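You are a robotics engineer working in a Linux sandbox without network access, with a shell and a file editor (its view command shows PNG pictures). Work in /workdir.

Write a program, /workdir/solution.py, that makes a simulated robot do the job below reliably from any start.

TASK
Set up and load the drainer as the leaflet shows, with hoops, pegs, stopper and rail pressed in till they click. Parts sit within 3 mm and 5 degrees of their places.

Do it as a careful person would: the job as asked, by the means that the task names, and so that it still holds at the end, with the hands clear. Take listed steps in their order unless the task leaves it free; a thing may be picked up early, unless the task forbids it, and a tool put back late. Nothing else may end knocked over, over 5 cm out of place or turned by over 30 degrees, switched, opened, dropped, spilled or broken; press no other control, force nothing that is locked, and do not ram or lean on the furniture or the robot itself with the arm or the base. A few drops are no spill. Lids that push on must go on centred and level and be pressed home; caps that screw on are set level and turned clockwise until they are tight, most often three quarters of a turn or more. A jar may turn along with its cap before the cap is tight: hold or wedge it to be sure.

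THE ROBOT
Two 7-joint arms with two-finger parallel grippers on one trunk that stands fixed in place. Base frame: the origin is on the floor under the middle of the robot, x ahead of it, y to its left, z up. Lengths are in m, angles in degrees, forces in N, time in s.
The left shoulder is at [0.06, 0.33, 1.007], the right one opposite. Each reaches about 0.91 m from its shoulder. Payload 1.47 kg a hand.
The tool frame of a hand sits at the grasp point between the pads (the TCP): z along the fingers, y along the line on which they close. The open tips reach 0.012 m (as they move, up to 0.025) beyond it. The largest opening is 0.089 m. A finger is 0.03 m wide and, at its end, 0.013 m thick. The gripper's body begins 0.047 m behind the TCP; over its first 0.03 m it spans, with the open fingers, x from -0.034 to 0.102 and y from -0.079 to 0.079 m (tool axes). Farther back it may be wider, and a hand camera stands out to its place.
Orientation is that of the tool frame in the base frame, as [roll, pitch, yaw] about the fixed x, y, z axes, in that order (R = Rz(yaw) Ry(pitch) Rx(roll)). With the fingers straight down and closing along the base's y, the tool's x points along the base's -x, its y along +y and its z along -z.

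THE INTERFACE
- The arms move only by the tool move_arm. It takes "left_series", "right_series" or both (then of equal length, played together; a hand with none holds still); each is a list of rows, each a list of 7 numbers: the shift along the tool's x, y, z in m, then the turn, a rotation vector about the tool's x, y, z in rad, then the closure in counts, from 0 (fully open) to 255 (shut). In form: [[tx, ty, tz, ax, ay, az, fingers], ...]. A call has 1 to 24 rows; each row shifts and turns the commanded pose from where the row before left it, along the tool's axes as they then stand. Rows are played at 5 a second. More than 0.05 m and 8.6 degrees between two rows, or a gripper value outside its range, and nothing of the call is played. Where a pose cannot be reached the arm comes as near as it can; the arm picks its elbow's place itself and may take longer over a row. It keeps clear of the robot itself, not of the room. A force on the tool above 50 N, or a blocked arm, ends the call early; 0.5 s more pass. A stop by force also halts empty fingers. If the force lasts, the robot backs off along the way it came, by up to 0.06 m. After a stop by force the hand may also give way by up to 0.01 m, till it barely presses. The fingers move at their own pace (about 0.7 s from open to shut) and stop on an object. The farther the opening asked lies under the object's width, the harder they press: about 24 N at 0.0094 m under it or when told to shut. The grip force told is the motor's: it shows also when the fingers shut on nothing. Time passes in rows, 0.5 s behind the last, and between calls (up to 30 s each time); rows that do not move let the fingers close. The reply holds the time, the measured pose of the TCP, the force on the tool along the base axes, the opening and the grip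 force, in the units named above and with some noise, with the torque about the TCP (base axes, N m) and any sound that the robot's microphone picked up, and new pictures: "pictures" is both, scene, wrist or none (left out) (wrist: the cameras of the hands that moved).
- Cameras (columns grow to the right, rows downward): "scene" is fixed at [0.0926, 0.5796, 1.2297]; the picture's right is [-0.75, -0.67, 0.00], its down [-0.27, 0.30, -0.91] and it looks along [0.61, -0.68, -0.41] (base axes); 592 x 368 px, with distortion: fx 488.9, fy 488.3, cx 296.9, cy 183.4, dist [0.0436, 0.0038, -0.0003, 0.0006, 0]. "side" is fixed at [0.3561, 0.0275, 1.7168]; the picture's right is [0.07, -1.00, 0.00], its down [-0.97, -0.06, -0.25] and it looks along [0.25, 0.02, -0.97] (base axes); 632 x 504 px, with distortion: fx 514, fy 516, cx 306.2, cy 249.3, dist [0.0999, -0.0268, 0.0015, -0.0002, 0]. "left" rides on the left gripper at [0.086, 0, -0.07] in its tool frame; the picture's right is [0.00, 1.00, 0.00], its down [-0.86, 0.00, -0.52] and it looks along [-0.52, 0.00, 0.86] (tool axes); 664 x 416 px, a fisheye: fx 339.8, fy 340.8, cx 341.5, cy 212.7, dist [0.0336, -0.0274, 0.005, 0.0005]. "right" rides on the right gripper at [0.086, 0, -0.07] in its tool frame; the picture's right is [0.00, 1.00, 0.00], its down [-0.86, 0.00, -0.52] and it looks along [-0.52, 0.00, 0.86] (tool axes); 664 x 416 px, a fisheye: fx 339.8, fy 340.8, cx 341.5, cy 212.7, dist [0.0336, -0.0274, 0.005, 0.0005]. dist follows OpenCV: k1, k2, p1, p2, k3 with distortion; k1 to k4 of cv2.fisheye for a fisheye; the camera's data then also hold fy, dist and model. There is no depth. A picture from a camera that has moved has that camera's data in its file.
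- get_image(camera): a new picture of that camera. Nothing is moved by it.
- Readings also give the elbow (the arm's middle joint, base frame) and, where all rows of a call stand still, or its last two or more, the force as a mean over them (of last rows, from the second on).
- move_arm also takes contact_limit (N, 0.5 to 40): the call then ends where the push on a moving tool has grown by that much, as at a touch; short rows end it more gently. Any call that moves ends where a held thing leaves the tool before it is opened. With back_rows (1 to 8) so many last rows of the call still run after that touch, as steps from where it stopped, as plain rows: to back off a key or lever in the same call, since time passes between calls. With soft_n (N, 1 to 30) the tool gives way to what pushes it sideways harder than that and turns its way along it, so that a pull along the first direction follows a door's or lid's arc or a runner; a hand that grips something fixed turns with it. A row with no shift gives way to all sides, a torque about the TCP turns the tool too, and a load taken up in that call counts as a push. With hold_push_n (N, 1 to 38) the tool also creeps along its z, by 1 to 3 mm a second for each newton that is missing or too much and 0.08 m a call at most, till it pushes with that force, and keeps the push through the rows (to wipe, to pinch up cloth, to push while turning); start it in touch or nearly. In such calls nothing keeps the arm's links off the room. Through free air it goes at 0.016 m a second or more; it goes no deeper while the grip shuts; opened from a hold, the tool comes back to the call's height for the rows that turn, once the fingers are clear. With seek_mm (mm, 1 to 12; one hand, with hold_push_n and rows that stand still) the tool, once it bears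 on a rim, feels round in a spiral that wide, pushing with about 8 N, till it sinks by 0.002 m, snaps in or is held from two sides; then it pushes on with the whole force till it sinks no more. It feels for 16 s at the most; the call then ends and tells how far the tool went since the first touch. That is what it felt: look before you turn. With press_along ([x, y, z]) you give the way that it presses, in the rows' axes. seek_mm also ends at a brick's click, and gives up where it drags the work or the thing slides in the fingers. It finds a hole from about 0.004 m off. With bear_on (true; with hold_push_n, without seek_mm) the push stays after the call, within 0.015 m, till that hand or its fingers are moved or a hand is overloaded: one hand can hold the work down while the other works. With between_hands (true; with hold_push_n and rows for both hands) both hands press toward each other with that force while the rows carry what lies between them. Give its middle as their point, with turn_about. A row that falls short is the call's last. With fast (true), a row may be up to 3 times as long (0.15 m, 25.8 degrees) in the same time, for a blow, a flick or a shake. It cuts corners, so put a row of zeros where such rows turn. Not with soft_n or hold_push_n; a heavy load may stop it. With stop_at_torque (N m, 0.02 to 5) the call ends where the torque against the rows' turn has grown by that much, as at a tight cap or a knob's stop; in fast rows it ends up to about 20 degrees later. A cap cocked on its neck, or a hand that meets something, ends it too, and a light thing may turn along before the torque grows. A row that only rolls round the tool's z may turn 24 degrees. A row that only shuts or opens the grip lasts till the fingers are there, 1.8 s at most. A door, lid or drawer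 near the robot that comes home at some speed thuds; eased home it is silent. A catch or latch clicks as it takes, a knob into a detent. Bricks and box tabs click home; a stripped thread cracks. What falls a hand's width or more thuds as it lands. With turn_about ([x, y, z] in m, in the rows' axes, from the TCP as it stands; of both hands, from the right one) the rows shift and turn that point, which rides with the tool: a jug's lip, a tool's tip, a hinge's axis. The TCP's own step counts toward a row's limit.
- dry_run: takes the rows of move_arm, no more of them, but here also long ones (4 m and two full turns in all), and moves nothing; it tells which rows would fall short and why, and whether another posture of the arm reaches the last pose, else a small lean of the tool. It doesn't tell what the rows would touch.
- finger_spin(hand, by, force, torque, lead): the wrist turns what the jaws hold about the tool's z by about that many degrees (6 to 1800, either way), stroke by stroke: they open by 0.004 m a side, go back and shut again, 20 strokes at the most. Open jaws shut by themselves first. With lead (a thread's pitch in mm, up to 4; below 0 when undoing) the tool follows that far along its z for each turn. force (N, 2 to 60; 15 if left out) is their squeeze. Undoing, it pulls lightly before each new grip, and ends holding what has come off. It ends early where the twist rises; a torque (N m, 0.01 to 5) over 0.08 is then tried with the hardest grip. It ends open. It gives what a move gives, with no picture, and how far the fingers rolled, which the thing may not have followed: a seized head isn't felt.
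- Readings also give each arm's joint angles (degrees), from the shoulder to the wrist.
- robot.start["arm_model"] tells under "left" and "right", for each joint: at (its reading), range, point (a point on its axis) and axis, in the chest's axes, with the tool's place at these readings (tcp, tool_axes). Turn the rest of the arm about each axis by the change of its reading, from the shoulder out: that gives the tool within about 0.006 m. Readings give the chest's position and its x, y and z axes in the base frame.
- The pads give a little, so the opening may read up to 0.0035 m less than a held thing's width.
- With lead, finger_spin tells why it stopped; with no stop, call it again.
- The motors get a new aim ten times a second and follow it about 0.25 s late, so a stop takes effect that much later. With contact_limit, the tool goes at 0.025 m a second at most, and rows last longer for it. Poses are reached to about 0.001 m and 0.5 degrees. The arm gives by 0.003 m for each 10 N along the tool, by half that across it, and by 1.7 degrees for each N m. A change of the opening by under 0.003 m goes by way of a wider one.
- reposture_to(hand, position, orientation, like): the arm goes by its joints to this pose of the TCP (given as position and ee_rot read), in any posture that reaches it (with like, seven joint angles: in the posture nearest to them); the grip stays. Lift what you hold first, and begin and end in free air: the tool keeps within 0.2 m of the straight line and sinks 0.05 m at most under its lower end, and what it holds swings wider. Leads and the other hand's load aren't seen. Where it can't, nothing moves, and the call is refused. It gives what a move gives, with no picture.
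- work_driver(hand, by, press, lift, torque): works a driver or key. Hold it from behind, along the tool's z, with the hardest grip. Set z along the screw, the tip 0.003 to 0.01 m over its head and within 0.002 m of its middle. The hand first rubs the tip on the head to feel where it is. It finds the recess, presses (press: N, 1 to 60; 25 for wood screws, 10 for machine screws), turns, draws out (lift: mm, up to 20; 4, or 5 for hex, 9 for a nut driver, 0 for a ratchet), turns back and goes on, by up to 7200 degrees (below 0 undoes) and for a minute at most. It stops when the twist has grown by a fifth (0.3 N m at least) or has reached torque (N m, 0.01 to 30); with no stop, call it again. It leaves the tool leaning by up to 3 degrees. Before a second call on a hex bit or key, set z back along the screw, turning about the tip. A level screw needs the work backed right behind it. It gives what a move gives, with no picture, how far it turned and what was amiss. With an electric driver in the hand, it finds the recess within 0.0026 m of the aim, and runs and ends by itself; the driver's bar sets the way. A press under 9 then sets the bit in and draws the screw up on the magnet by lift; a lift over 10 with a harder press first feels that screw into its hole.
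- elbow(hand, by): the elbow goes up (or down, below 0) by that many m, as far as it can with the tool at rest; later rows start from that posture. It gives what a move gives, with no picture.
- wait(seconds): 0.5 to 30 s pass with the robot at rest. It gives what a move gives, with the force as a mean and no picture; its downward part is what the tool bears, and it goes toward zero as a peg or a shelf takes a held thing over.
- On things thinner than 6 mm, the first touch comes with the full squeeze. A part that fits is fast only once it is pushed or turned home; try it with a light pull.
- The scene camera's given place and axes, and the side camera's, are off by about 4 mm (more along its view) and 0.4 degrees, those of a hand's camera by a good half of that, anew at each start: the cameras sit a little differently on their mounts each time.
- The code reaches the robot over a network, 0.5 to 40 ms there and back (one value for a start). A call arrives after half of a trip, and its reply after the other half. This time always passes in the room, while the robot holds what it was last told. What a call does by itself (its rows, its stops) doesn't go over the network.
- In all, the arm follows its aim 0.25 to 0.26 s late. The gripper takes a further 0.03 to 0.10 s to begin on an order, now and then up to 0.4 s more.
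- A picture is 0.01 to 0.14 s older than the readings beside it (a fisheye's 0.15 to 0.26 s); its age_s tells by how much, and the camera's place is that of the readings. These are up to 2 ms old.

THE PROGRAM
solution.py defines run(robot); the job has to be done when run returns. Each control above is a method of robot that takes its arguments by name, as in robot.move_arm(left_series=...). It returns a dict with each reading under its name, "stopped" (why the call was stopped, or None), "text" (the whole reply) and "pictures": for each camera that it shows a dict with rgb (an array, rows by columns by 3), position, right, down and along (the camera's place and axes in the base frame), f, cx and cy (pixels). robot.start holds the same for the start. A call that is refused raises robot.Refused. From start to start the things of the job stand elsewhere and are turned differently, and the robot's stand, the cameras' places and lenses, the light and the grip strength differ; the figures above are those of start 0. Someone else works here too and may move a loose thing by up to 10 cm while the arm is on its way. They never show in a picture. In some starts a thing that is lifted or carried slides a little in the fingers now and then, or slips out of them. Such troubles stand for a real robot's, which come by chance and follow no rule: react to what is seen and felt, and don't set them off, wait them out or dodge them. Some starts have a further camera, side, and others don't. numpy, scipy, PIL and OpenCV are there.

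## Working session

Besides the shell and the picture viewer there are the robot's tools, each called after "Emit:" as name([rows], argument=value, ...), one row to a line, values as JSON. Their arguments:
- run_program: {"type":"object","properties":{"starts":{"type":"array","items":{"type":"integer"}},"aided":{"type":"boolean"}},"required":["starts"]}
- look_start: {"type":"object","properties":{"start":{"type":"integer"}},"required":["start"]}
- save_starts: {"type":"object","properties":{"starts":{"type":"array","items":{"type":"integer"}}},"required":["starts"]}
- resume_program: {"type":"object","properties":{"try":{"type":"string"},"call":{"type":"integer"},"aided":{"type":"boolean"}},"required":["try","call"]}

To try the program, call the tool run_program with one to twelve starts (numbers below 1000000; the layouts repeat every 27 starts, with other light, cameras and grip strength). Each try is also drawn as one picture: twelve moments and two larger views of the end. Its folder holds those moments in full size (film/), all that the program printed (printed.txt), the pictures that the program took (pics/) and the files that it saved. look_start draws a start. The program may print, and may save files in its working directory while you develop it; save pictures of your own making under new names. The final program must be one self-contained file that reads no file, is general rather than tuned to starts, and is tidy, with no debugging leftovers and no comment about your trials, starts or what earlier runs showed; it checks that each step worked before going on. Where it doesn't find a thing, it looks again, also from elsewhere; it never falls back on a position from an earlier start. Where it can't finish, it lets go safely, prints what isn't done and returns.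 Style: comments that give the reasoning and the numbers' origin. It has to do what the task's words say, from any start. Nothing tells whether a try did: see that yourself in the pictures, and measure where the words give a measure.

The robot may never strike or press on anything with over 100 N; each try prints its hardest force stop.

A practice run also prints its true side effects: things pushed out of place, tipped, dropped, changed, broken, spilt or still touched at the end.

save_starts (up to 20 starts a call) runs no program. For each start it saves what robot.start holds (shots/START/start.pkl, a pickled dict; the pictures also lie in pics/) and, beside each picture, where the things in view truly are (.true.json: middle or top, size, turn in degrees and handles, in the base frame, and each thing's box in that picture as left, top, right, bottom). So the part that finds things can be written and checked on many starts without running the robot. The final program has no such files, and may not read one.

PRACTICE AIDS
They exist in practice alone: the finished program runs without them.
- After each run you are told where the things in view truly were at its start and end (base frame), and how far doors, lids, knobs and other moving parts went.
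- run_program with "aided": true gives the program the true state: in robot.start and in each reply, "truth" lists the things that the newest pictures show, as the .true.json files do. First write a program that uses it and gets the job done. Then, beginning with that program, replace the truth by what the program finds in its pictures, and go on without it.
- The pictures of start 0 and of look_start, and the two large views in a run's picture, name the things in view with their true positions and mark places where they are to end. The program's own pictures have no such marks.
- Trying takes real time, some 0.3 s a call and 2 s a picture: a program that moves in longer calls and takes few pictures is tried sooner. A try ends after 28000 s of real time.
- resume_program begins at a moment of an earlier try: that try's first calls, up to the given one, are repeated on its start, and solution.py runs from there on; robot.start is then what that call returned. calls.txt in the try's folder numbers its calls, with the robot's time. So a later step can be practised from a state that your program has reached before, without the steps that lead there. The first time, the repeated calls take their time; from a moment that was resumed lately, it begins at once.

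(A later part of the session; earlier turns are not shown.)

```bash
cd /workdir; cat src/3_vision.py
```

```text
# ---------------------------------------------------------------- pictures

def edge_field(image):
    """Edge contrast times (cos, sin) of twice the gradient's angle, from all three colours."""
    gx, gy = (cv2.Scharr(image, cv2.CV_32F, *d, scale=1 / 32) for d in ((1, 0), (0, 1)))
    total = np.ones((1, 3), np.float32)
    field = np.dstack([cv2.transform(gx * gx - gy * gy, total), cv2.transform(2 * gx * gy, total)])
    size = np.sqrt(cv2.magnitude(field[..., 0], field[..., 1])) + 1e-3
    # Contrast is taken relative to the local brightness, so shade counts like sun.
    level = cv2.GaussianBlur(cv2.transform(image, total / 3), (0, 0), 3) + 25
    return field / (size * level)[..., None]


def sample(image, pixels):
    pixels = pixels.astype(np.float32)
    return cv2.remap(image, pixels[..., 0], pixels[..., 1], cv2.INTER_LINEAR)


class Sight:
    """What the camera of an arm sees with the tool at a pose; hands are (shape, pose)."""

    def __init__(self, arm, tool, hands):
        self.arm, self.tool, self.hands = arm, tool, hands

    @property
    def camera(self):
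        return self.tool @ self.arm.mount

    def project(self, points):
        """Pixels of points, by OpenCV's fisheye model."""
        lens, local = self.arm.lens, apply(inverse(self.camera), points)
        aside = np.hypot(local[..., 0], local[..., 1]) + 1e-9
        angle = np.arctan2(aside, local[..., 2])
        bent = angle * np.polyval([*lens["dist"][::-1], 1], angle ** 2)
        scale = (bent / aside)[..., None] * (lens["f"], lens["fy"])
        return local[..., :2] * scale + (lens["cx"], lens["cy"])

    def shows(self, points, blockers=()):
        """Which points lie in the picture and behind neither a hand nor a blocker."""
        camera, pixels = self.camera, self.project(points)
        height, width = self.arm.lens["rgb"].shape[:2]
        seen = np.all((pixels > 6) & (pixels < (width - 6, height - 6)), -1)
        seen &= angle_between(points - camera[:3, 3], camera[:3, 2]) < 58   # the corners are black
        for shape, place in [*self.hands, *blockers]:
            back = inverse(place)
            seen[seen] = ~shape.hides(apply(back, points[seen]), apply(back, camera[:3, 3]))
        return seen


class View(Sight):
    """A picture that the camera of an arm has taken where it is now."""

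    def __init__(self, rgb, arm, hands):
        super().__init__(arm, arm.pose, hands)
        self.image = cv2.GaussianBlur(rgb.astype(np.float32), (0, 0), 0.6)
        self.edges = edge_field(self.image)

    def tints(self):
        """How well each pixel fits each of the colours (0 to 255)."""
        red, green, blue = cv2.split(np.log(self.image + 4))
        measures = np.dstack([red - green, blue - green, green - np.median(green)])
        return np.dstack([255 * np.exp(-0.5 * np.sum(((measures - middle) / spread) ** 2, -1))
                          for middle, spread in np.float32(list(COLOURS.values()))]).astype(np.uint8)


class Trace:
    """The edges of one thing in one view, and the picture's edges near each of them."""

    PEAKS = 5

    def __init__(self, thing, view, scene, window):
        shape, place, camera = thing.shape, thing.pose, view.camera
        eye = apply(inverse(place), camera[:3, 3])
        chosen = shape.facing(eye)
        blockers = [(t.shape, t.pose) for t in scene if t is not thing] + [(shape, place)]
        chosen = chosen[view.shows(apply(place, shape.skin(chosen)), blockers)]
        self.thing, self.view, self.chosen = thing, view, chosen
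        self.points = apply(place, shape.apparent(chosen, eye))
        self.pixels = view.project(self.points)
        if not len(chosen):
            return
        slopes = np.stack([view.project(self.points + 1e-4 * e) - self.pixels
                           for e in np.eye(3)], -1) / 1e-4
        tangent = np.einsum("nij,nj->ni", slopes, shape.along[chosen] @ place[:3, :3].T)
        self.normal = unit(tangent[:, ::-1] * (1, -1))
        self.slope = np.einsum("ni,nij->nj", self.normal, slopes)
        # Errors along an edge go together, so 20 pixels of it count as one reading.
        self.weight = np.linalg.norm(tangent, axis=1) * shape.spacing / 20
        self.find_peaks(window)

    def find_peaks(self, window):
        steps = np.arange(-window, window + 0.1, 0.5)
        nx, ny = self.normal.T
        field = sample(self.view.edges, self.pixels[:, None] + steps[:, None] * self.normal[:, None])
        line = field[..., 0] * (nx * nx - ny * ny)[:, None] + field[..., 1] * (2 * nx * ny)[:, None]
        before, here, after = line[:, :-4], line[:, 2:-2], line[:, 4:]
        is_peak = (here > line[:, 1:-3]) & (here >= line[:, 3:-1])
        # Grain gives contrasts of up to 0.012; from 0.04 on an edge is beyond doubt.
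        strength = np.where(is_peak, np.clip((here - 0.012) / 0.03, 0, 1), 0)
        vertex = 0.5 * (before - after) / np.minimum(before - 2 * here + after, -1e-6)
        best = np.argsort(-strength * here, axis=1)[:, :self.PEAKS]
        self.offsets = np.take_along_axis(steps[2:-2] + np.clip(vertex, -0.5, 0.5), best, 1)
        self.strength = np.take_along_axis(strength, best, 1)

    def slopes_for(self, centre, axes):
        """Pixels across each edge for a shift along, and a turn about, the given axes."""
        return np.hstack([self.slope @ axes, np.cross(self.points - centre, self.slope) @ axes])

    def agreement(self):
        """For each edge sample, how well an edge of the picture lies on it (0 to 1)."""
        return (self.strength * np.exp(-0.5 * (self.offsets / 1.2) ** 2)).max(1)


def traces(things, views, scene, window=3):
    found = (Trace(thing, view, scene, window) for thing in things for view in views)
    return [t for t in found if len(t.chosen) >= 8]


def doubt(shift, turn, axes=np.eye(3), lever=np.zeros(3)):
    """How far a pose may be off: mm along, and degrees about, each of three axes.

    lever leads from the point about which the thing turns to its middle.
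    """
    spread = np.zeros((6, 6))
    spread[:3, :3] = axes * np.asarray(shift) * MM
    spread[3:, 3:] = axes * np.radians(turn)
    spread[:3, 3:] = np.cross(spread[3:, 3:].T, lever).T
    return spread


def settle_edges(slopes, found, start, blur, tries):
    """The most likely unknowns (in units of their doubt), by annealed soft matching.

    Each edge sample is drawn to the picture's edges near it. The pull reaches
    `blur` pixels at first and narrows, so that close parallel edges sort
    themselves out. Several starting guesses are run and the best one is kept.
    """
    offsets, strength, weight = (np.concatenate([getattr(t, k) for t in found])
                                 for k in ("offsets", "strength", "weight"))
    guesses = start + np.random.default_rng(0).normal(size=(tries, len(start))) * 0.8
    guesses[0] = start
    for width in np.geomspace(blur, 0.7, 14):
        misses = offsets - ((guesses - start) @ slopes.T)[..., None]
        pulls = strength * np.exp(-0.5 * (misses / width) ** 2)
        support = pulls.sum(-1) + 0.08
        score = np.log(support) @ weight - 0.5 * np.sum(guesses ** 2, 1)
        trust = weight / support / width ** 2
        stiffness = slopes.T * (trust * pulls.sum(-1))[:, None] @ slopes + np.eye(len(start))
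        force = (trust * (pulls * misses).sum(-1)) @ slopes - guesses
        guesses = guesses + np.linalg.solve(stiffness, force[..., None])[..., 0]
    return guesses[np.argmax(score)]


def fit(doubts, views, scene, window=10, arms=()):
    """Move the things (doubts: thing -> doubt) so that their edges match the views.

    With arms, the mounts of their cameras are fitted as well. The robot's data
    have them about 3 mm and 0.25 degrees off.
    """
    owners = [*doubts, *arms]
    spreads = {**doubts, **{arm: doubt(3.5, 0.3) for arm in arms}}
    first = {**{t: t.pose for t in doubts}, **{arm: arm.mount for arm in arms}}
    slots = {owner: slice(6 * i, 6 * i + 6) for i, owner in enumerate(owners)}
    unknowns = np.zeros(6 * len(owners))
    for reach, tries in ((window, 1 if arms else 12), (max(window / 2, 4), 1), (4, 1)):
        found = traces(doubts, views, scene, reach)
        if not found:
            return []
        rows = []
        for t in found:
            row = np.zeros((len(t.points), len(unknowns)))
            row[:, slots[t.thing]] = t.slopes_for(t.thing.middle, np.eye(3)) @ spreads[t.thing]
            if t.view.arm in arms:
                camera = t.view.camera
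                row[:, slots[t.view.arm]] = (-t.slopes_for(camera[:3, 3], camera[:3, :3])
                                             @ spreads[t.view.arm])
            rows.append(row)
        unknowns = settle_edges(np.vstack(rows), found, unknowns, reach / 3, tries)
        for owner in owners:
            shift, turn = np.split(spreads[owner] @ unknowns[slots[owner]], 2)
            if owner in doubts:
                middle = apply(first[owner], owner.shape.middle)
                owner.pose = pose(spin(turn), middle + shift) @ at(*-middle) @ first[owner]
            else:
                owner.mount = first[owner] @ pose(spin(turn), shift)
    return traces(doubts, views, scene)


def length(found):
    """How much edge is traced, in readings."""
    return sum(t.weight.sum() for t in found)


def match(found):
    """The share of the traced edges that the pictures bear out."""
    return sum(t.agreement() @ t.weight for t in found) / length(found) if found else 0.0


def tint(thing, views, scene):
    """How well the thing's core shows its colour where nothing else hides it."""
    core, values = apply(thing.pose, thing.kind.core), []
    blockers = [(t.shape, t.pose) for t in scene if t is not thing]
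    for view in views:
        seen = view.shows(core + 0.5 * MM * EZ, blockers)
        if seen.any():
            values.append(sample(view.tints[..., thing.kind.colour], view.project(core[seen])[None])[0])
    return np.concatenate(values).mean() / 255 if values else 0.0


class Search:
    """Looks for things by stacking the views, as seen from above, level by level.

    An edge or a colour that really lies at a level falls on the same spot in
    all views; anything higher or lower is smeared out.
    """

    BINS = 8

    def __init__(self, views, low, high, cell):
        self.views, self.cell, self.low = views, cell, np.array(low[:2])
        self.size = 8 * np.ceil((np.array(high[:2]) - self.low) / cell / 8).astype(int)
        self.levels = {}

    def level(self, index):
        """Evidence for edges in each of the directions, then for each colour."""
        if index not in self.levels:
            # Projecting every eighth point is enough: the lens bends smoothly.
            xs, ys = (low + self.cell * (np.arange(-8, n + 8, 8) + 3.5) for low, n in zip(self.low, self.size))
            points = lattice(xs, ys, (index * 2 * self.cell,))
            edges = tints = count = 0
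            for view in self.views:
                coarse = np.column_stack([view.project(points), view.shows(points)])
                fine = cv2.resize(np.float32(coarse).reshape(len(xs), len(ys), 3), None, fx=8, fy=8)[8:-8, 8:-8]
                seen = np.float32(fine[..., 2:] > 0.75)
                field = edge_field(sample(view.image, fine))
                edges = edges + seen * field / (cv2.magnitude(field[..., 0], field[..., 1])[..., None] + 0.04)
                tints, count = tints + seen * sample(view.tints, fine), count + seen
            edges, tints = edges / np.maximum(count, 1.5), tints / np.maximum(count, 1.5) / 255
            angles = 2 * np.pi * np.arange(self.BINS) / self.BINS
            maps = [cv2.dilate(edges @ np.float32([np.cos(a), np.sin(a)]), np.ones((3, 3))) for a in angles]
            self.levels[index] = np.stack(maps + list(np.moveaxis(tints, -1, 0))).astype(np.float16)
        return self.levels[index]

    def template(self, kind, stance):
        """The level edges that show from above, and their directions."""
        shape, eye = kind.shape, apply(inverse(stance), np.array([0.01, 0.02, 2.0]))
        chosen = shape.facing(eye)
        chosen = chosen[~shape.hides(shape.skin(chosen), eye)]
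        along = shape.along[chosen] @ stance[:3, :3].T
        level = np.flatnonzero(np.abs(along[:, 2]) < 0.6)
        level = level[np.random.default_rng(0).permutation(len(level))[:90]]
        return apply(stance, shape.points[chosen[level]]), along[level]

    def gather(self, points, channels, cache):
        """The mean evidence under the points, for every place of their origin."""
        total = np.zeros(self.size, np.float32)
        steps = np.round(points / (self.cell, self.cell, 2 * self.cell)).astype(int)
        for (i, j, k), channel in zip(steps, channels):
            if (k, channel) not in cache:
                cache[k, channel] = self.level(k)[channel].astype(np.float32)
            source = cache[k, channel][max(i, 0):max(self.size[0] + i, 0), max(j, 0):max(self.size[1] + j, 0)]
            total[max(-i, 0):, max(-j, 0):][:source.shape[0], :source.shape[1]] += source
        return total / len(points)

    def score(self, kind, option, points, along, core, cache):
        """Edges times colour. A little of each is granted, so that neither rules a place out alone."""
        dx, dy, _ = (along @ option[:3, :3].T).T
        bins = np.round(-np.arctan2(dy, dx) / np.pi * self.BINS).astype(int) % self.BINS
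        return ((self.gather(apply(option, points), bins, cache) + 0.05)
                * (self.gather(apply(option, core), [self.BINS + kind.colour] * len(core), cache) + 0.1))

    def guesses(self, kind, stances, heights):
        """Poses of a kind, resting in one of the stances at one of the heights; the likeliest first."""
        found = []
        for stance in stances:
            points, along = self.template(kind, stance)
            core, cache, plumb = apply(stance, kind.core), {}, abs(stance[2, 2]) > 0.99
            span = 360 / len(kind.twins) if plumb else 360
            turns = int(np.radians(span) * np.hypot(*points.T[:2]).max() / (2.5 * self.cell)) + 1
            turns = 1 if kind.round and plumb else turns
            for z in heights:
                options = [at(z=z) @ about(EZ, yaw) for yaw in np.arange(turns) * span / turns]
                scores = np.array([self.score(kind, option, points, along, core, cache) for option in options])
                best, which = scores.max(0), scores.argmax(0)
                peaks = np.argwhere(best == cv2.dilate(best, np.ones((9, 9))))
                for cell in sorted(map(tuple, peaks), key=lambda cell: -best[cell])[:10]:
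                    found.append((best[cell], at(*self.low + self.cell * np.array(cell)) @ options[which[cell]] @ stance))
        return [place for _, place in sorted(found, key=lambda entry: -entry[0])]
```

```bash
cd /workdir; cat src/4_arm.py
```

```text
# ---------------------------------------------------------------- the arms

class Trouble(Exception):
    """A step went wrong in a way that a new look and a new try may mend."""


class Arm:
    """One arm: its readings, its kinematics and its moves."""

    # Elbow up, with the wrist bent down, to either side, or up.
    SEEDS = np.radians([(0, 15, 0, 100, q5, q6, 0) for q5, q6 in ((0, 50), (-80, 50), (80, 50), (0, -45))])
    # The arm as balls: from the elbow to the wrist, then wrist, body, camera and fingers.
    FOREARM = np.linspace(0, 1, 5)[:, None]
    HAND = np.array([(0, 0, -0.17), (0, 0.04, -0.08), (0, -0.04, -0.08), (0.08, 0, -0.085),
                     (0, 0.03, -0.01), (0, -0.03, -0.01)])
    RADII = np.array([0.085, 0.075, 0.07, 0.07, 0.075, 0.06, 0.06, 0.06, 0.04, 0.045, 0.045])

    def __init__(self, robot, side, listen):
        start, model = robot.start, robot.start["arm_model"][side]
        chest = pose(np.transpose(start["chest axes"]), start["chest position"])
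        self.robot, self.side, self.listen = robot, side, listen
        self.pivots, self.axes = apply(chest, np.array(model["point"])), unit(model["axis"]) @ chest[:3, :3].T
        self.zero, self.limits = np.radians(model["at"]), np.radians(model["range"])
        self.tool = chest @ pose(spin(spin_of(np.transpose(model["tool_axes"]))), model["tcp"])
        self.load = self.hold = None        # the thing in the hand, and its pose in the tool frame
        self.closure = self.troubles = 0     # troubles: how often a step has failed with this load
        self.pose = None
        self.read(start)
        self.aim = self.pose                # the commanded pose, which the rows shift and turn
        self.lens = start["pictures"][side]
        camera = np.column_stack([self.lens[axis] for axis in ("right", "down", "along")])
        self.mount = inverse(self.pose) @ pose(spin(spin_of(camera)), self.lens["position"])

    def read(self, reply):
        def reading(name):
            return np.array(reply[f"{self.side}_{name}"], float)

        now = pose(Rotation.from_euler("xyz", reading("ee_rot"), degrees=True).as_matrix(), reading("position"))
        self.trail, self.pose = np.array([now if self.pose is None else self.pose, now]), now
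        self.joints, self.width = np.radians(reading("joint angles")), float(reading("gripper_width"))
        if self.load:
            self.load.pose = self.pose @ self.hold

    @property
    def shape(self):
        return hand_shape(round(self.width / MM))

    def forward(self, joints):
        """For a stack of postures: the tool's pose and each joint's pivot and axis."""
        turns = spin((joints - self.zero)[..., None] * self.axes)
        links = pose(turns, self.pivots - np.einsum("...ij,...j->...i", turns, self.pivots))
        for i in range(1, 7):
            links[..., i, :, :] = links[..., i - 1, :, :] @ links[..., i, :, :]
        pivots, axes = (np.einsum("...ij,...j->...i", links[..., :3, :3], v) for v in (self.pivots, self.axes))
        return links[..., 6, :, :] @ self.tool, pivots + links[..., :3, 3], axes

    def solve(self, goals, joints, rounds, ease=0.0):
        """Damped least squares, as the robot follows rows; ease draws the elbow upright.

        Gives the joints and whether they reach the goals. 0.3 m weighs turns against shifts.
        """
        for _ in range(rounds):
            tools, pivots, axes = self.forward(joints)
            miss = np.concatenate([(goals - tools)[..., :3, 3], 0.3 * spin_of(goals @ inverse(tools))], -1)
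            slopes = np.concatenate([np.cross(axes, tools[..., None, :3, 3] - pivots), 0.3 * axes], -1)
            drift = -ease * joints * (0, 0, 1, 0, 0.15, 0, 0)
            wanted = miss - np.einsum("...i,...ij->...j", drift, slopes)
            gram = np.swapaxes(slopes, -1, -2) @ slopes + 1e-4 * np.eye(6)
            change = drift + (slopes @ np.linalg.solve(gram, wanted[..., None]))[..., 0]
            joints = joints + change / np.maximum(1, np.abs(change).max(-1, keepdims=True) / 0.5)
        return joints, np.linalg.norm(miss, axis=-1) < 2 * MM

    def strain(self, joints):
        """What a posture costs: joints near their ends, the elbow swung out or nearly straight."""
        spare = np.degrees(np.minimum(joints - self.limits[:, 0], self.limits[:, 1] - joints))
        degrees = np.degrees(joints)
        cost = (2 * np.sum(np.maximum(1 - spare / 45, 0) ** 2, -1) + (degrees[..., 2] / 70) ** 2
                + (degrees[..., 4] / 150) ** 2 + np.maximum((70 - degrees[..., 3]) / 25, 0) ** 2)
        # The arm is at full stretch with the elbow at 28 degrees. Plans are made with
        # an empty hand and keep a reserve, which may be used up once the load is taken.
        reserve = 0 if self.load else 4
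        return np.where((spare.min(-1) > 3 + reserve) & (degrees[..., 3] > 34 + reserve), cost, np.inf)

    def postures(self, goals):
        """For each goal a posture from each seed, and its strain (infinite if out of reach)."""
        flat = goals.reshape(-1, 4, 4)
        joints = np.zeros((len(flat), len(self.SEEDS), 7))
        strain = np.full(joints.shape[:2], np.inf)
        # The wrist is 0.25 m behind the TCP and gets no farther than 0.74 m from the shoulder.
        within = np.linalg.norm(flat[:, :3, 3] - 0.25 * flat[:, :3, 2] - self.pivots[0], axis=1) < 0.74
        chosen = np.flatnonzero(within & (flat[:, 2, 2] < 0.1))
        if len(chosen):
            _, first, copies = np.unique(flat[chosen].reshape(-1, 16).round(2), axis=0,
                                         return_index=True, return_inverse=True)
            found, reached = self.solve(flat[chosen[first], None], np.tile(self.SEEDS, (len(first), 1, 1)), 22, 0.3)
            found = (found + np.pi) % (2 * np.pi) - np.pi
            joints[chosen] = found[copies.ravel()]
            strain[chosen] = np.where(reached, self.strain(found), np.inf)[copies.ravel()]
        return joints.reshape(goals.shape[:-2] + joints.shape[1:]), strain.reshape(goals.shape[:-2] + (-1,))

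    def track(self, path, joints):
        """The postures that the arm will take along a path, as far as it can keep to it."""
        track = []
        for goal in path:
            joints, reached = self.solve(goal, joints, 4)
            # The robot slows down for a joint that has far to go; 25 to 30 degrees in a row is a wrist flip.
            flips = track and np.degrees(np.abs(joints - track[-1])).max() > (30 if self.load else 25)
            if not reached or flips or np.isinf(self.strain(joints)):
                break
            track.append(joints)
        return np.array(track)

    def follow(self, path, joints):
        """The postures along a path, or None if the arm cannot keep to all of it."""
        track = self.track(path, joints)
        return track if len(track) == len(path) else None

    def balls(self, joints):
        tools, pivots, _ = self.forward(np.atleast_2d(joints))
        forearm = pivots[:, None, 3] + self.FOREARM * (pivots[:, None, 4] - pivots[:, None, 3])
        return np.concatenate([forearm, apply(tools, self.HAND)], 1)

    def distance_to(self, other, joints):
        """How near this arm comes, in any of the postures, to the other arm and what they hold."""
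        mine, theirs = self.balls(joints), other.balls(other.joints)[0]
        least = (np.linalg.norm(mine[:, :, None] - theirs, axis=-1) - self.RADII[:, None] - self.RADII).min()
        if self.load:
            middles = apply(self.forward(np.atleast_2d(joints))[0] @ self.hold, self.load.shape.middle)
            least = min(least, (np.linalg.norm(middles - theirs, axis=-1) - self.RADII).min() - self.load.shape.radius)
        if other.load:
            least = min(least, (np.linalg.norm(mine - other.load.middle, axis=-1) - self.RADII).min()
                        - other.load.shape.radius)
        return least

    def command(self, rows, **options):
        """Play rows of six numbers; tells whether the arm was stopped."""
        reply = self.robot.move_arm(**{self.side + "_series": [[*row, self.closure] for row in rows.tolist()]}, **options)
        aim = functools.reduce(np.matmul, pose(spin(rows[:, 3:]), rows[:, :3]), self.aim)
        self.heed(reply, None if reply["stopped"] or "hold_push_n" in options else aim)
        return bool(reply["stopped"])

    def heed(self, reply, aim):
        """Take in the reply to a move. If the move fell short, the robot goes on from where the tool is."""
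        self.read(reply)
        self.listen(reply)
        self.aim = self.pose if aim is None or apart(aim, self.pose)[0] > 5 * MM else aim
        if self.load and self.has_lost_it():
            raise Trouble(f"the {self.load.kind.name} has left the {self.side} hand")

    def has_lost_it(self):
        return self.width < self.gripped - min(5 * MM, self.gripped / 2)

    def play(self, path, **options):
        """Move through the poses, a row for each; tells whether the arm was stopped on the way."""
        path = np.concatenate([[self.aim], *map(functools.partial(line, step=0.049, turn=8.5), [self.aim, *path], path)])
        steps = inverse(path[:-1]) @ path[1:]
        rows = np.column_stack([steps[:, :3, 3], spin_of(steps)])
        return any(self.command(rows[i:i + 24], **options) for i in range(0, len(rows), 24))

    def move(self, path):
        """Follow a path through free air."""
        # Half a degree of error at the start of a long way puts its end 5 mm off; much more is a hindrance.
        if self.play(path) or apart(self.pose, path[-1])[0] > 15 * MM:
            raise Trouble(f"the {self.side} arm did not get where it was sent")

    def feel(self, goal, force=3.0):
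        """Move straight to a pose, slowly; tells whether a touch ended the move."""
        return self.play(line(self.aim, goal, 5 * MM, 2), contact_limit=force)

    def steady(self, goal, gauge):
        """Work the tool onto a pose; tells whether it touched something.

        The columns of gauge are three directions, each divided by the miss that is allowed along it.
        The joints stick and slip, which scatters the tool by about 0.5 mm round
        its aim. Making up for all of a miss would add to that, so only half is.
        """
        for _ in range(6):
            if np.linalg.norm((goal - self.pose)[:3, 3] @ gauge) < 1 and apart(self.pose, goal)[1] < 0.4:
                break
            self.aim = between(self.aim, self.pose, 0.5)
            if self.feel(goal):
                return True
        return False

    def jaws(self, opening):
        """Set the opening; the counts are evenly spread over the 89 mm."""
        closure = max(round(255 * (1 - opening / 0.0889)), 0)
        if closure != self.closure:
            self.closure = closure
            self.command(np.zeros((2, 6)))

    def take(self, thing, hold):
        self.load, self.hold, self.gripped, self.troubles = thing, hold, self.width, 0
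        thing.pose = self.pose @ hold
        self.taken_from = thing.middle

    def let_go(self, opening):
        self.jaws(opening)
        self.load = None

    def reposture(self, goal, joints):
        """Go to a pose by the joints; tells whether the robot found a way."""
        orientation = Rotation.from_matrix(goal[:3, :3]).as_euler("xyz", degrees=True)
        try:
            reply = self.robot.reposture_to(hand=self.side, position=goal[:3, 3].tolist(),
                                            orientation=orientation.tolist(), like=np.degrees(joints).tolist())
        except self.robot.Refused:
            return False
        self.heed(reply, goal)
        return True
```

```bash
cd /workdir; cat src/5_moves.py
```

```text
# ---------------------------------------------------------------- planning and moving

DOWN = about(EX, 180)       # fingers down, camera on the far side
BACK_OFF, RISE = 0.025, 0.045   # the hand leaves a grip along its fingers, then upward
SPARE_TO_TAKE, SPARE_TO_LEAVE = (12 * MM, 7 * MM), 7 * MM    # opening beyond the part's width
HEADROOM = 0.06             # a hand that holds something keeps that much higher
# How far the finger tips reach past the gripped point, and what a shallow grip costs.
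DEPTHS = [(12 * MM, 0), (9 * MM, 0.1), (6 * MM, 0.3), (4 * MM, 0.6), (3 * MM, 0.9), (2 * MM, 1.4), (1 * MM, 2)]


def hover_over(tool):
    return shifted(tool @ at(z=-BACK_OFF), RISE * EZ)


def aimed(eyes, target, headings):
    """Camera poses at the eyes that look at the target; the picture's top points to the heading."""
    along = unit(np.asarray(target) - eyes)
    right = unit(np.cross(along, spin(np.radians(headings)[..., None] * EZ)[..., 0]))
    return pose(np.stack(np.broadcast_arrays(right, np.cross(along, right), along), -1), eyes)


def unlike(views, target):
    """A dislike of the directions from which a target has been seen: one view tells little of depth."""
    seen = unit(np.array([view.camera[:3, 3] for view in views]).reshape(-1, 3) - target)
    return lambda rays: 3 * np.sum((rays @ seen.T) ** 4, 1)


def effort(a, b):
    """What it costs to go from one posture to another; a quarter turn of one joint costs 0.4."""
    return 0.16 * np.sum((a - b) ** 2, -1)


Grip = collections.namedtuple("Grip", "arm hold width spare depth cost posture")   # hold: the thing in the tool frame


class Mover:
    """Moves the two arms among the things that are known."""

    def __init__(self, robot):
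        self.robot, self.board = robot, None
        self.arms = [Arm(robot, side, self.listen) for side in ("left", "right")]
        self.things, self.room = [], []
        self.fast, self.shaken = set(), set()   # parts that have clicked, and that may have come loose again
        self.blocked = []                       # grips on the way to which the hand met something

    def listen(self, reply):
        """A snap is a part going home, a pop one coming loose."""
        heard = " ".join(text for text in reply["text"].splitlines() if text.startswith("heard"))
        for sound in re.findall("snap|pop", heard):
            held = {arm.load for arm in self.arms if arm.load and arm.load.kind in CLICKING}
            parts = (held if sound == "snap" else held & self.fast) or self.suspects()
            if sound == "snap":
                self.fast |= parts
                self.shaken -= parts
            elif not parts & self.shaken:       # a suspect that was fast after all pops as it is gripped
                self.fast -= parts
                self.shaken |= parts

    def suspects(self):
        """The clicked parts that a hand may just have pushed, itself or through loose things; else the nearest."""
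        clicked, found = self.fast | self.shaken, set()
        others = [thing for thing in self.things if thing.kind not in (TRAY, PARTS_BOARD)]
        pushers = [(arm.shape, arm.trail) for arm in self.arms]
        for shape, places in pushers:
            for thing in [t for t in others if gaps(shape, places, [t], 6 * MM).min() < 6 * MM]:
                others.remove(thing)
                if thing in clicked:
                    found.add(thing)
                else:
                    pushers.append((thing.shape, thing.pose[None]))
        return found or set(sorted(clicked, key=lambda part: min(
            gaps(shape, places, [part], 1.0).min() for shape, places in pushers))[:1])

    def other(self, arm):
        return self.arms[arm is self.arms[0]]

    def obstacles(self, but=None):
        return [thing for thing in self.things + self.room if thing is not but]

    def route(self, arm, start, joints, goal, posture, hand, load=None, hold=None):
        """The lowest way up, across and down that is clear: its poses and postures, or None.

        On the way across the tool turns as it would if every joint went evenly
        to its new angle. That takes the way round that the joints' ranges allow.
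        """
        step, turn, margin = (0.03, 6, 0.014) if load else (0.04, 7.5, 0.022)
        turns = arm.forward(np.linspace(joints, posture, 21))[0]
        count = int(max(apart(start, goal)[0] / step, 20 * apart(turns[:-1], turns[1:])[1].max() / turn)) + 2
        direct = pose(arm.forward(np.linspace(joints, posture, count))[0][:, :3, :3],
                      np.linspace(start[:3, 3], goal[:3, 3], count))
        direct[0], direct[-1] = start, goal
        obstacles = self.obstacles(load)
        for lift in (0, 0.02, 0.04, 0.06, 0.08, 0.10, 0.125, 0.15, 0.18, 0.22, 0.26):
            across = direct.copy()
            across[:, 2, 3] = np.maximum(direct[:, 2, 3], direct[:, 2, 3].min() + lift)
            if gaps(hand, across, obstacles, margin).min() < margin:
                continue
            if load and gaps(load.shape, across @ hold, obstacles, margin).min() < margin:
                continue
            # The repeated poses at both corners keep the lagging arm from cutting them.
            path = np.concatenate([line(start, across[0], step, turn), across, across[-1:],
                                   line(across[-1], goal, step, turn)])
            track = arm.follow(path, joints)
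            if track is None:
                return None
            if self.other(arm).load and arm.distance_to(self.other(arm), track) < 0:
                continue
            forearm = arm.balls(track)[:, :len(arm.FOREARM)].reshape(-1, 3)
            if all(t.shape.nearest(apply(inverse(t.pose), forearm), 0.08) >= 0.08 for t in obstacles):
                return path, track
        return None

    def make_way(self, arm, track):
        """Send the other arm away if this one would come within 3 cm of it."""
        if arm.distance_to(self.other(arm), track) < 0.03 and not self.other(arm).load:
            self.park(self.other(arm))

    def follow_route(self, arm, path, track):
        self.make_way(arm, track)
        arm.move(path)

    def rest_pose(self, arm):
        """Before its own shoulder, well above the table and out of the other arm's way."""
        return at(0.42, np.sign(arm.pivots[0, 1]) * 0.42, 1.05) @ about(EY, -15) @ DOWN

    def way_for(self, arm, start, joints, goal, posture):
        """A route for the hand as it is now, with whatever it holds."""
        return self.route(arm, start, joints, goal, posture, arm.shape, arm.load, arm.hold)

    def park(self, arm):
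        rest = self.rest_pose(arm)
        postures, strains = arm.postures(rest)
        way = self.way_for(arm, arm.pose, arm.joints, rest, postures[np.argmin(strains)])
        if way and arm.distance_to(self.other(arm), way[1]) > 0:
            arm.move(way[0])
        else:
            self.withdraw(arm)
            arm.reposture(rest, postures[np.argmin(strains)])

    def withdraw(self, arm):
        """Up and back toward the arm's place of rest, as far as it gets without turning the tool."""
        back, ways, obstacles = pose(arm.aim[:3, :3], self.rest_pose(arm)[:3, 3]), [], self.obstacles(arm.load)
        bodies = [(arm.shape, np.eye(4))] + ([(arm.load.shape, arm.hold)] if arm.load else [])
        for height in np.array([1.0, 0.97, 0.94, 0.91, 0.88]) + HEADROOM * bool(arm.load):
            raised = shifted(arm.aim, max(height - arm.aim[2, 3], 0) * EZ)
            if not ways or all(gaps(shape, line(raised, back) @ hold, obstacles, 0.02).min() >= 0.02 for shape, hold in bodies):
                path = np.concatenate([line(arm.aim, raised), [raised], line(raised, back)])
                ways.append([arm.aim, *path[:len(arm.track(path, arm.joints))]])
        way = min(ways, key=lambda way: round(apart(way[-1], back)[0], 2))
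        if apart(arm.aim, way[-1])[0] > 0.02:
            arm.play(np.array(way[1:]))

    def gates(self, arm, goal, posture):
        """Where a hand can set out from to reach a pose in about the given posture: (pose, joints).

        Rows cannot set the elbow. If it is wrong where the arm stands, the arm
        must first move by its joints, which it may do only well above the table.
        """
        way = self.way_for(arm, arm.pose, arm.joints, goal, posture)
        if way and np.degrees(np.abs(way[1][-1] - posture)).max() < 25:
            yield arm.pose, arm.joints
        shoulder, partner = arm.pivots[0], self.other(arm)
        outward = shoulder + 0.48 * unit((goal[:3, 3] - shoulder) * (1, 1, 0))
        for x, y, _ in (outward, self.rest_pose(arm)[:3, 3], goal[:3, 3]):
            gate, joints = pose(goal[:3, :3], (x, y, max(goal[2, 3], 1.05 + HEADROOM * bool(arm.load)))), posture
            for station in line(goal, gate):
                joints = arm.solve(station, joints, 4)[0]
            if (np.isfinite(arm.strain(joints)) and not (partner.load and arm.distance_to(partner, joints) < 0.06)
                    and self.way_for(arm, gate, joints, goal, posture)):
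                yield gate, joints

    def travel(self, arm, goal, posture):
        """Bring a hand to a pose, in about the given posture."""
        for gate, joints in self.gates(arm, goal, posture):
            if gate is not arm.pose:
                self.withdraw(arm)
                self.make_way(arm, np.linspace(arm.joints, joints, 20))
                if not arm.reposture(gate, joints):
                    continue
            way = self.way_for(arm, arm.pose, arm.joints, goal, posture)
            if way:
                return self.follow_route(arm, *way)
        raise Trouble(f"the {arm.side} arm finds no way")

    def clearance(self, tool, width, spare, thing):
        """How near the hand comes to other things at a grip: open on the way there, shut above it."""
        rises = np.array([0, 0.02, 0.045, 0.08])[:, None] * EZ
        way_in = np.concatenate([[tool @ at(z=-BACK_OFF / 2)], shifted(tool @ at(z=-BACK_OFF), rises)])
        obstacles, least = self.obstacles(thing), 8 * MM
        for opening, places in ((width + spare, tool[None]), (width, shifted(tool, rises)), (width + spare, way_in)):
            if least > 0:
                least = gaps(hand_shape(round(opening / MM)), places, obstacles, least).min()
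        return least

    def plan(self, thing, goals, lift, extra=0.0):
        """The best grip with which one arm can carry a thing to one of the goals, or None.

        lift is the offset from a goal at which the carrying ends; extra is a
        cost for each goal. Reach is worked out for all grips at once, the slower
        collision checks only for those that may still beat the best so far.
        """
        kind, options = thing.kind, []
        nominal = kind.frames @ at(z=-0.015)
        for arm in self.arms:
            first, before = arm.postures(thing.pose @ nominal)
            last, after = arm.postures(goals[:, None] @ nominal)
            costs = before[:, :, None] + after[:, :, None] + effort(first[:, :, None], last[:, :, None])
            costs = costs.reshape(*costs.shape[:2], -1)
            least = costs.min(-1) + kind.costs + np.reshape(extra, (-1, 1))
            for k, g in np.argwhere(np.isfinite(least)):
                i, j = divmod(np.argmin(costs[k, g]), len(arm.SEEDS))
                options.append((least[k, g], arm, goals[k], g, first[g, i], last[k, g, j]))
        known = {}

        def squeeze(tool, width, spare):
            """What it costs to bring the hand that close to things; under 1 mm is too close."""
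            key = (tool.round(4) + 0.0).tobytes(), width, spare
            if key not in known:
                tried = any(apart(tool, other)[0] < 0.01 and abs(tool[:3, 1] @ other[:3, 1]) > 0.93 for other in self.blocked)
                gap = 0 if tried else self.clearance(tool, width, spare, thing)
                known[key] = 1.5 * (1 - gap / (8 * MM)) ** 2 if gap > 1 * MM else np.inf
            return known[key]

        best, failures = None, 0
        for cost, arm, goal, g, first, last in sorted(options, key=lambda option: option[0]):
            bound, choice, width = best.cost - 0.05 if best else np.inf, None, kind.widths[g]
            if cost >= bound or failures > 25:
                break
            for (depth, shallow), (narrow, spare) in itertools.product(DEPTHS, enumerate(SPARE_TO_TAKE)):
                hold = at(z=tip_reach(width) - depth) @ inverse(kind.frames[g])
                total = cost + shallow + 0.4 * narrow
                if total < bound:
                    total += squeeze(thing.pose @ inverse(hold), width, spare)
                if total < bound:
                    total += squeeze(goal @ inverse(hold), width, SPARE_TO_LEAVE)
                if total < bound and all(hand_shape(round((width + s) / MM)).nearest(apply(hold, kind.shape.points), MM)
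                                         >= MM for s in (spare, SPARE_TO_LEAVE)):
                    bound, choice = total, Grip(arm, hold, width, spare, depth, total, None)
            if choice:
                tool = thing.pose @ inverse(choice.hold)
                first = arm.solve(tool, first, 6)[0]
                approach = arm.follow(line(tool, hover_over(tool)), first)
                if approach is not None and self.carriage(arm, tool, first, thing, choice.hold, width, goal, last, lift):
                    best = choice._replace(posture=approach[-1])
                else:
                    failures += 1
        return best

    def carriage(self, arm, tool, joints, thing, hold, width, goal, posture, lift):
        """The route of a held thing to its place above the goal, if the arm can also finish from there."""
        final = goal @ inverse(hold)
        above = shifted(final, lift)
        way = self.route(arm, tool, joints, above, arm.solve(above, posture, 8)[0],
                         hand_shape(round(width / MM)), thing, hold)
        if way and arm.follow(np.concatenate([line(above, final), line(final, hover_over(final))]), way[1][-1]) is not None:
            return way
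        return None

    def carry(self, arm, goals, lift):
        """Carry what the arm holds to above the easiest of the goals, by rows alone if it can; gives that goal."""
        finals = goals @ inverse(arm.hold)
        postures, strains = arm.postures(finals)
        costs = strains + effort(postures, arm.joints)
        least, choice = np.inf, None
        for k, seed in zip(*np.unravel_index(np.argsort(costs, None), costs.shape)):
            if costs[k, seed] >= least:
                break
            gap = self.clearance(finals[k], arm.width, SPARE_TO_LEAVE, arm.load)
            total = costs[k, seed] + 1.5 * (1 - gap / (8 * MM)) ** 2
            if gap > -2 * MM and total < least:     # the last of the way is felt, so a graze does no harm
                way = self.carriage(arm, arm.pose, arm.joints, arm.load, arm.hold, arm.width, goals[k], postures[k, seed], lift)
                if total + 3 * (not way) < least:
                    least, choice = total + 3 * (not way), (k, seed, way)
        if not choice:
            raise Trouble(f"there is no way to carry the {arm.load.kind.name}")
        k, seed, way = choice
        if way:
            self.follow_route(arm, *way)
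        else:
            above = shifted(finals[k], lift)
            self.travel(arm, above, arm.solve(above, postures[k, seed], 8)[0])
        return goals[k]

    def hands(self):
        return [(arm.shape, arm.pose) for arm in self.arms]

    def vantage(self, arm, points, but, dislike):
        """The best pose from which an arm's camera sees the points: (cost, tool, posture).

        dislike gives a cost for each direction in which the camera may stand.
        """
        target = points.mean(0)
        ways = [(about(EZ, heading) @ about(EY, slope))[:3, 2]
                for heading in range(0, 360, 15) for slope in (20, 40, 55, 70, 80)]
        eyes = target + np.concatenate([np.array(ways) * distance for distance in (0.24, 0.30, 0.38)])
        tools = aimed(eyes[:, None], target, np.arange(0, 360, 45)).reshape(-1, 4, 4) @ inverse(arm.mount)
        tools = tools[tools[:, 2, 2] < -0.3]
        postures, strains = arm.postures(tools)
        costs = 0.5 * strains + effort(postures, arm.joints) + 0.4      # 0.4: for moving at all
        postures = np.vstack([arm.joints, postures[np.arange(len(tools)), costs.argmin(1)]])
        tools, costs = np.concatenate([[arm.pose], tools]), np.r_[0, costs.min(1)]
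        rays = (tools @ arm.mount)[:, :3, 3] - target
        costs += (np.linalg.norm(rays, axis=1) / 0.27) ** 2 + dislike(unit(rays))
        partner = self.other(arm)
        blockers = [(t.shape, t.pose) for t in self.things if t is not but]
        alike = [(t.shape, t.pose) for t in self.things if but and t is not but and t.kind.colour == but.kind.colour]
        best = (np.inf, None, None)
        for i in np.argsort(costs):
            if costs[i] >= best[0]:
                break
            if partner.load and arm.distance_to(partner, postures[i]) < 0.025:
                continue
            if gaps(arm.shape, tools[i:i + 1], self.obstacles(), 0.03)[0] < 0.03:
                continue
            sight = Sight(arm, tools[i], [(arm.shape, tools[i]), (partner.shape, partner.pose)])
            # Edges are faint before a background of their own colour.
            behind = 2.5 * points - 1.5 * sight.camera[:3, 3]
            total = costs[i] + 7 * (1 - np.mean(sight.shows(points, blockers) * (0.6 + 0.4 * sight.shows(behind, alike))))
            if total < best[0] and (i == 0 or any(self.gates(arm, tools[i], postures[i]))):
                best = (total, tools[i], postures[i])
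        return best

    def look(self, *arms):
        """A picture from each of the arms. A still row first: a picture is up to 0.26 s old."""
        reply = self.robot.move_arm(pictures="wrist", **{a.side + "_series": [[0] * 6 + [a.closure]] for a in arms})
        for arm in self.arms:
            arm.read(reply)
        self.listen(reply)
        return [View(reply["pictures"][arm.side]["rgb"], arm, self.hands()) for arm in arms]
```

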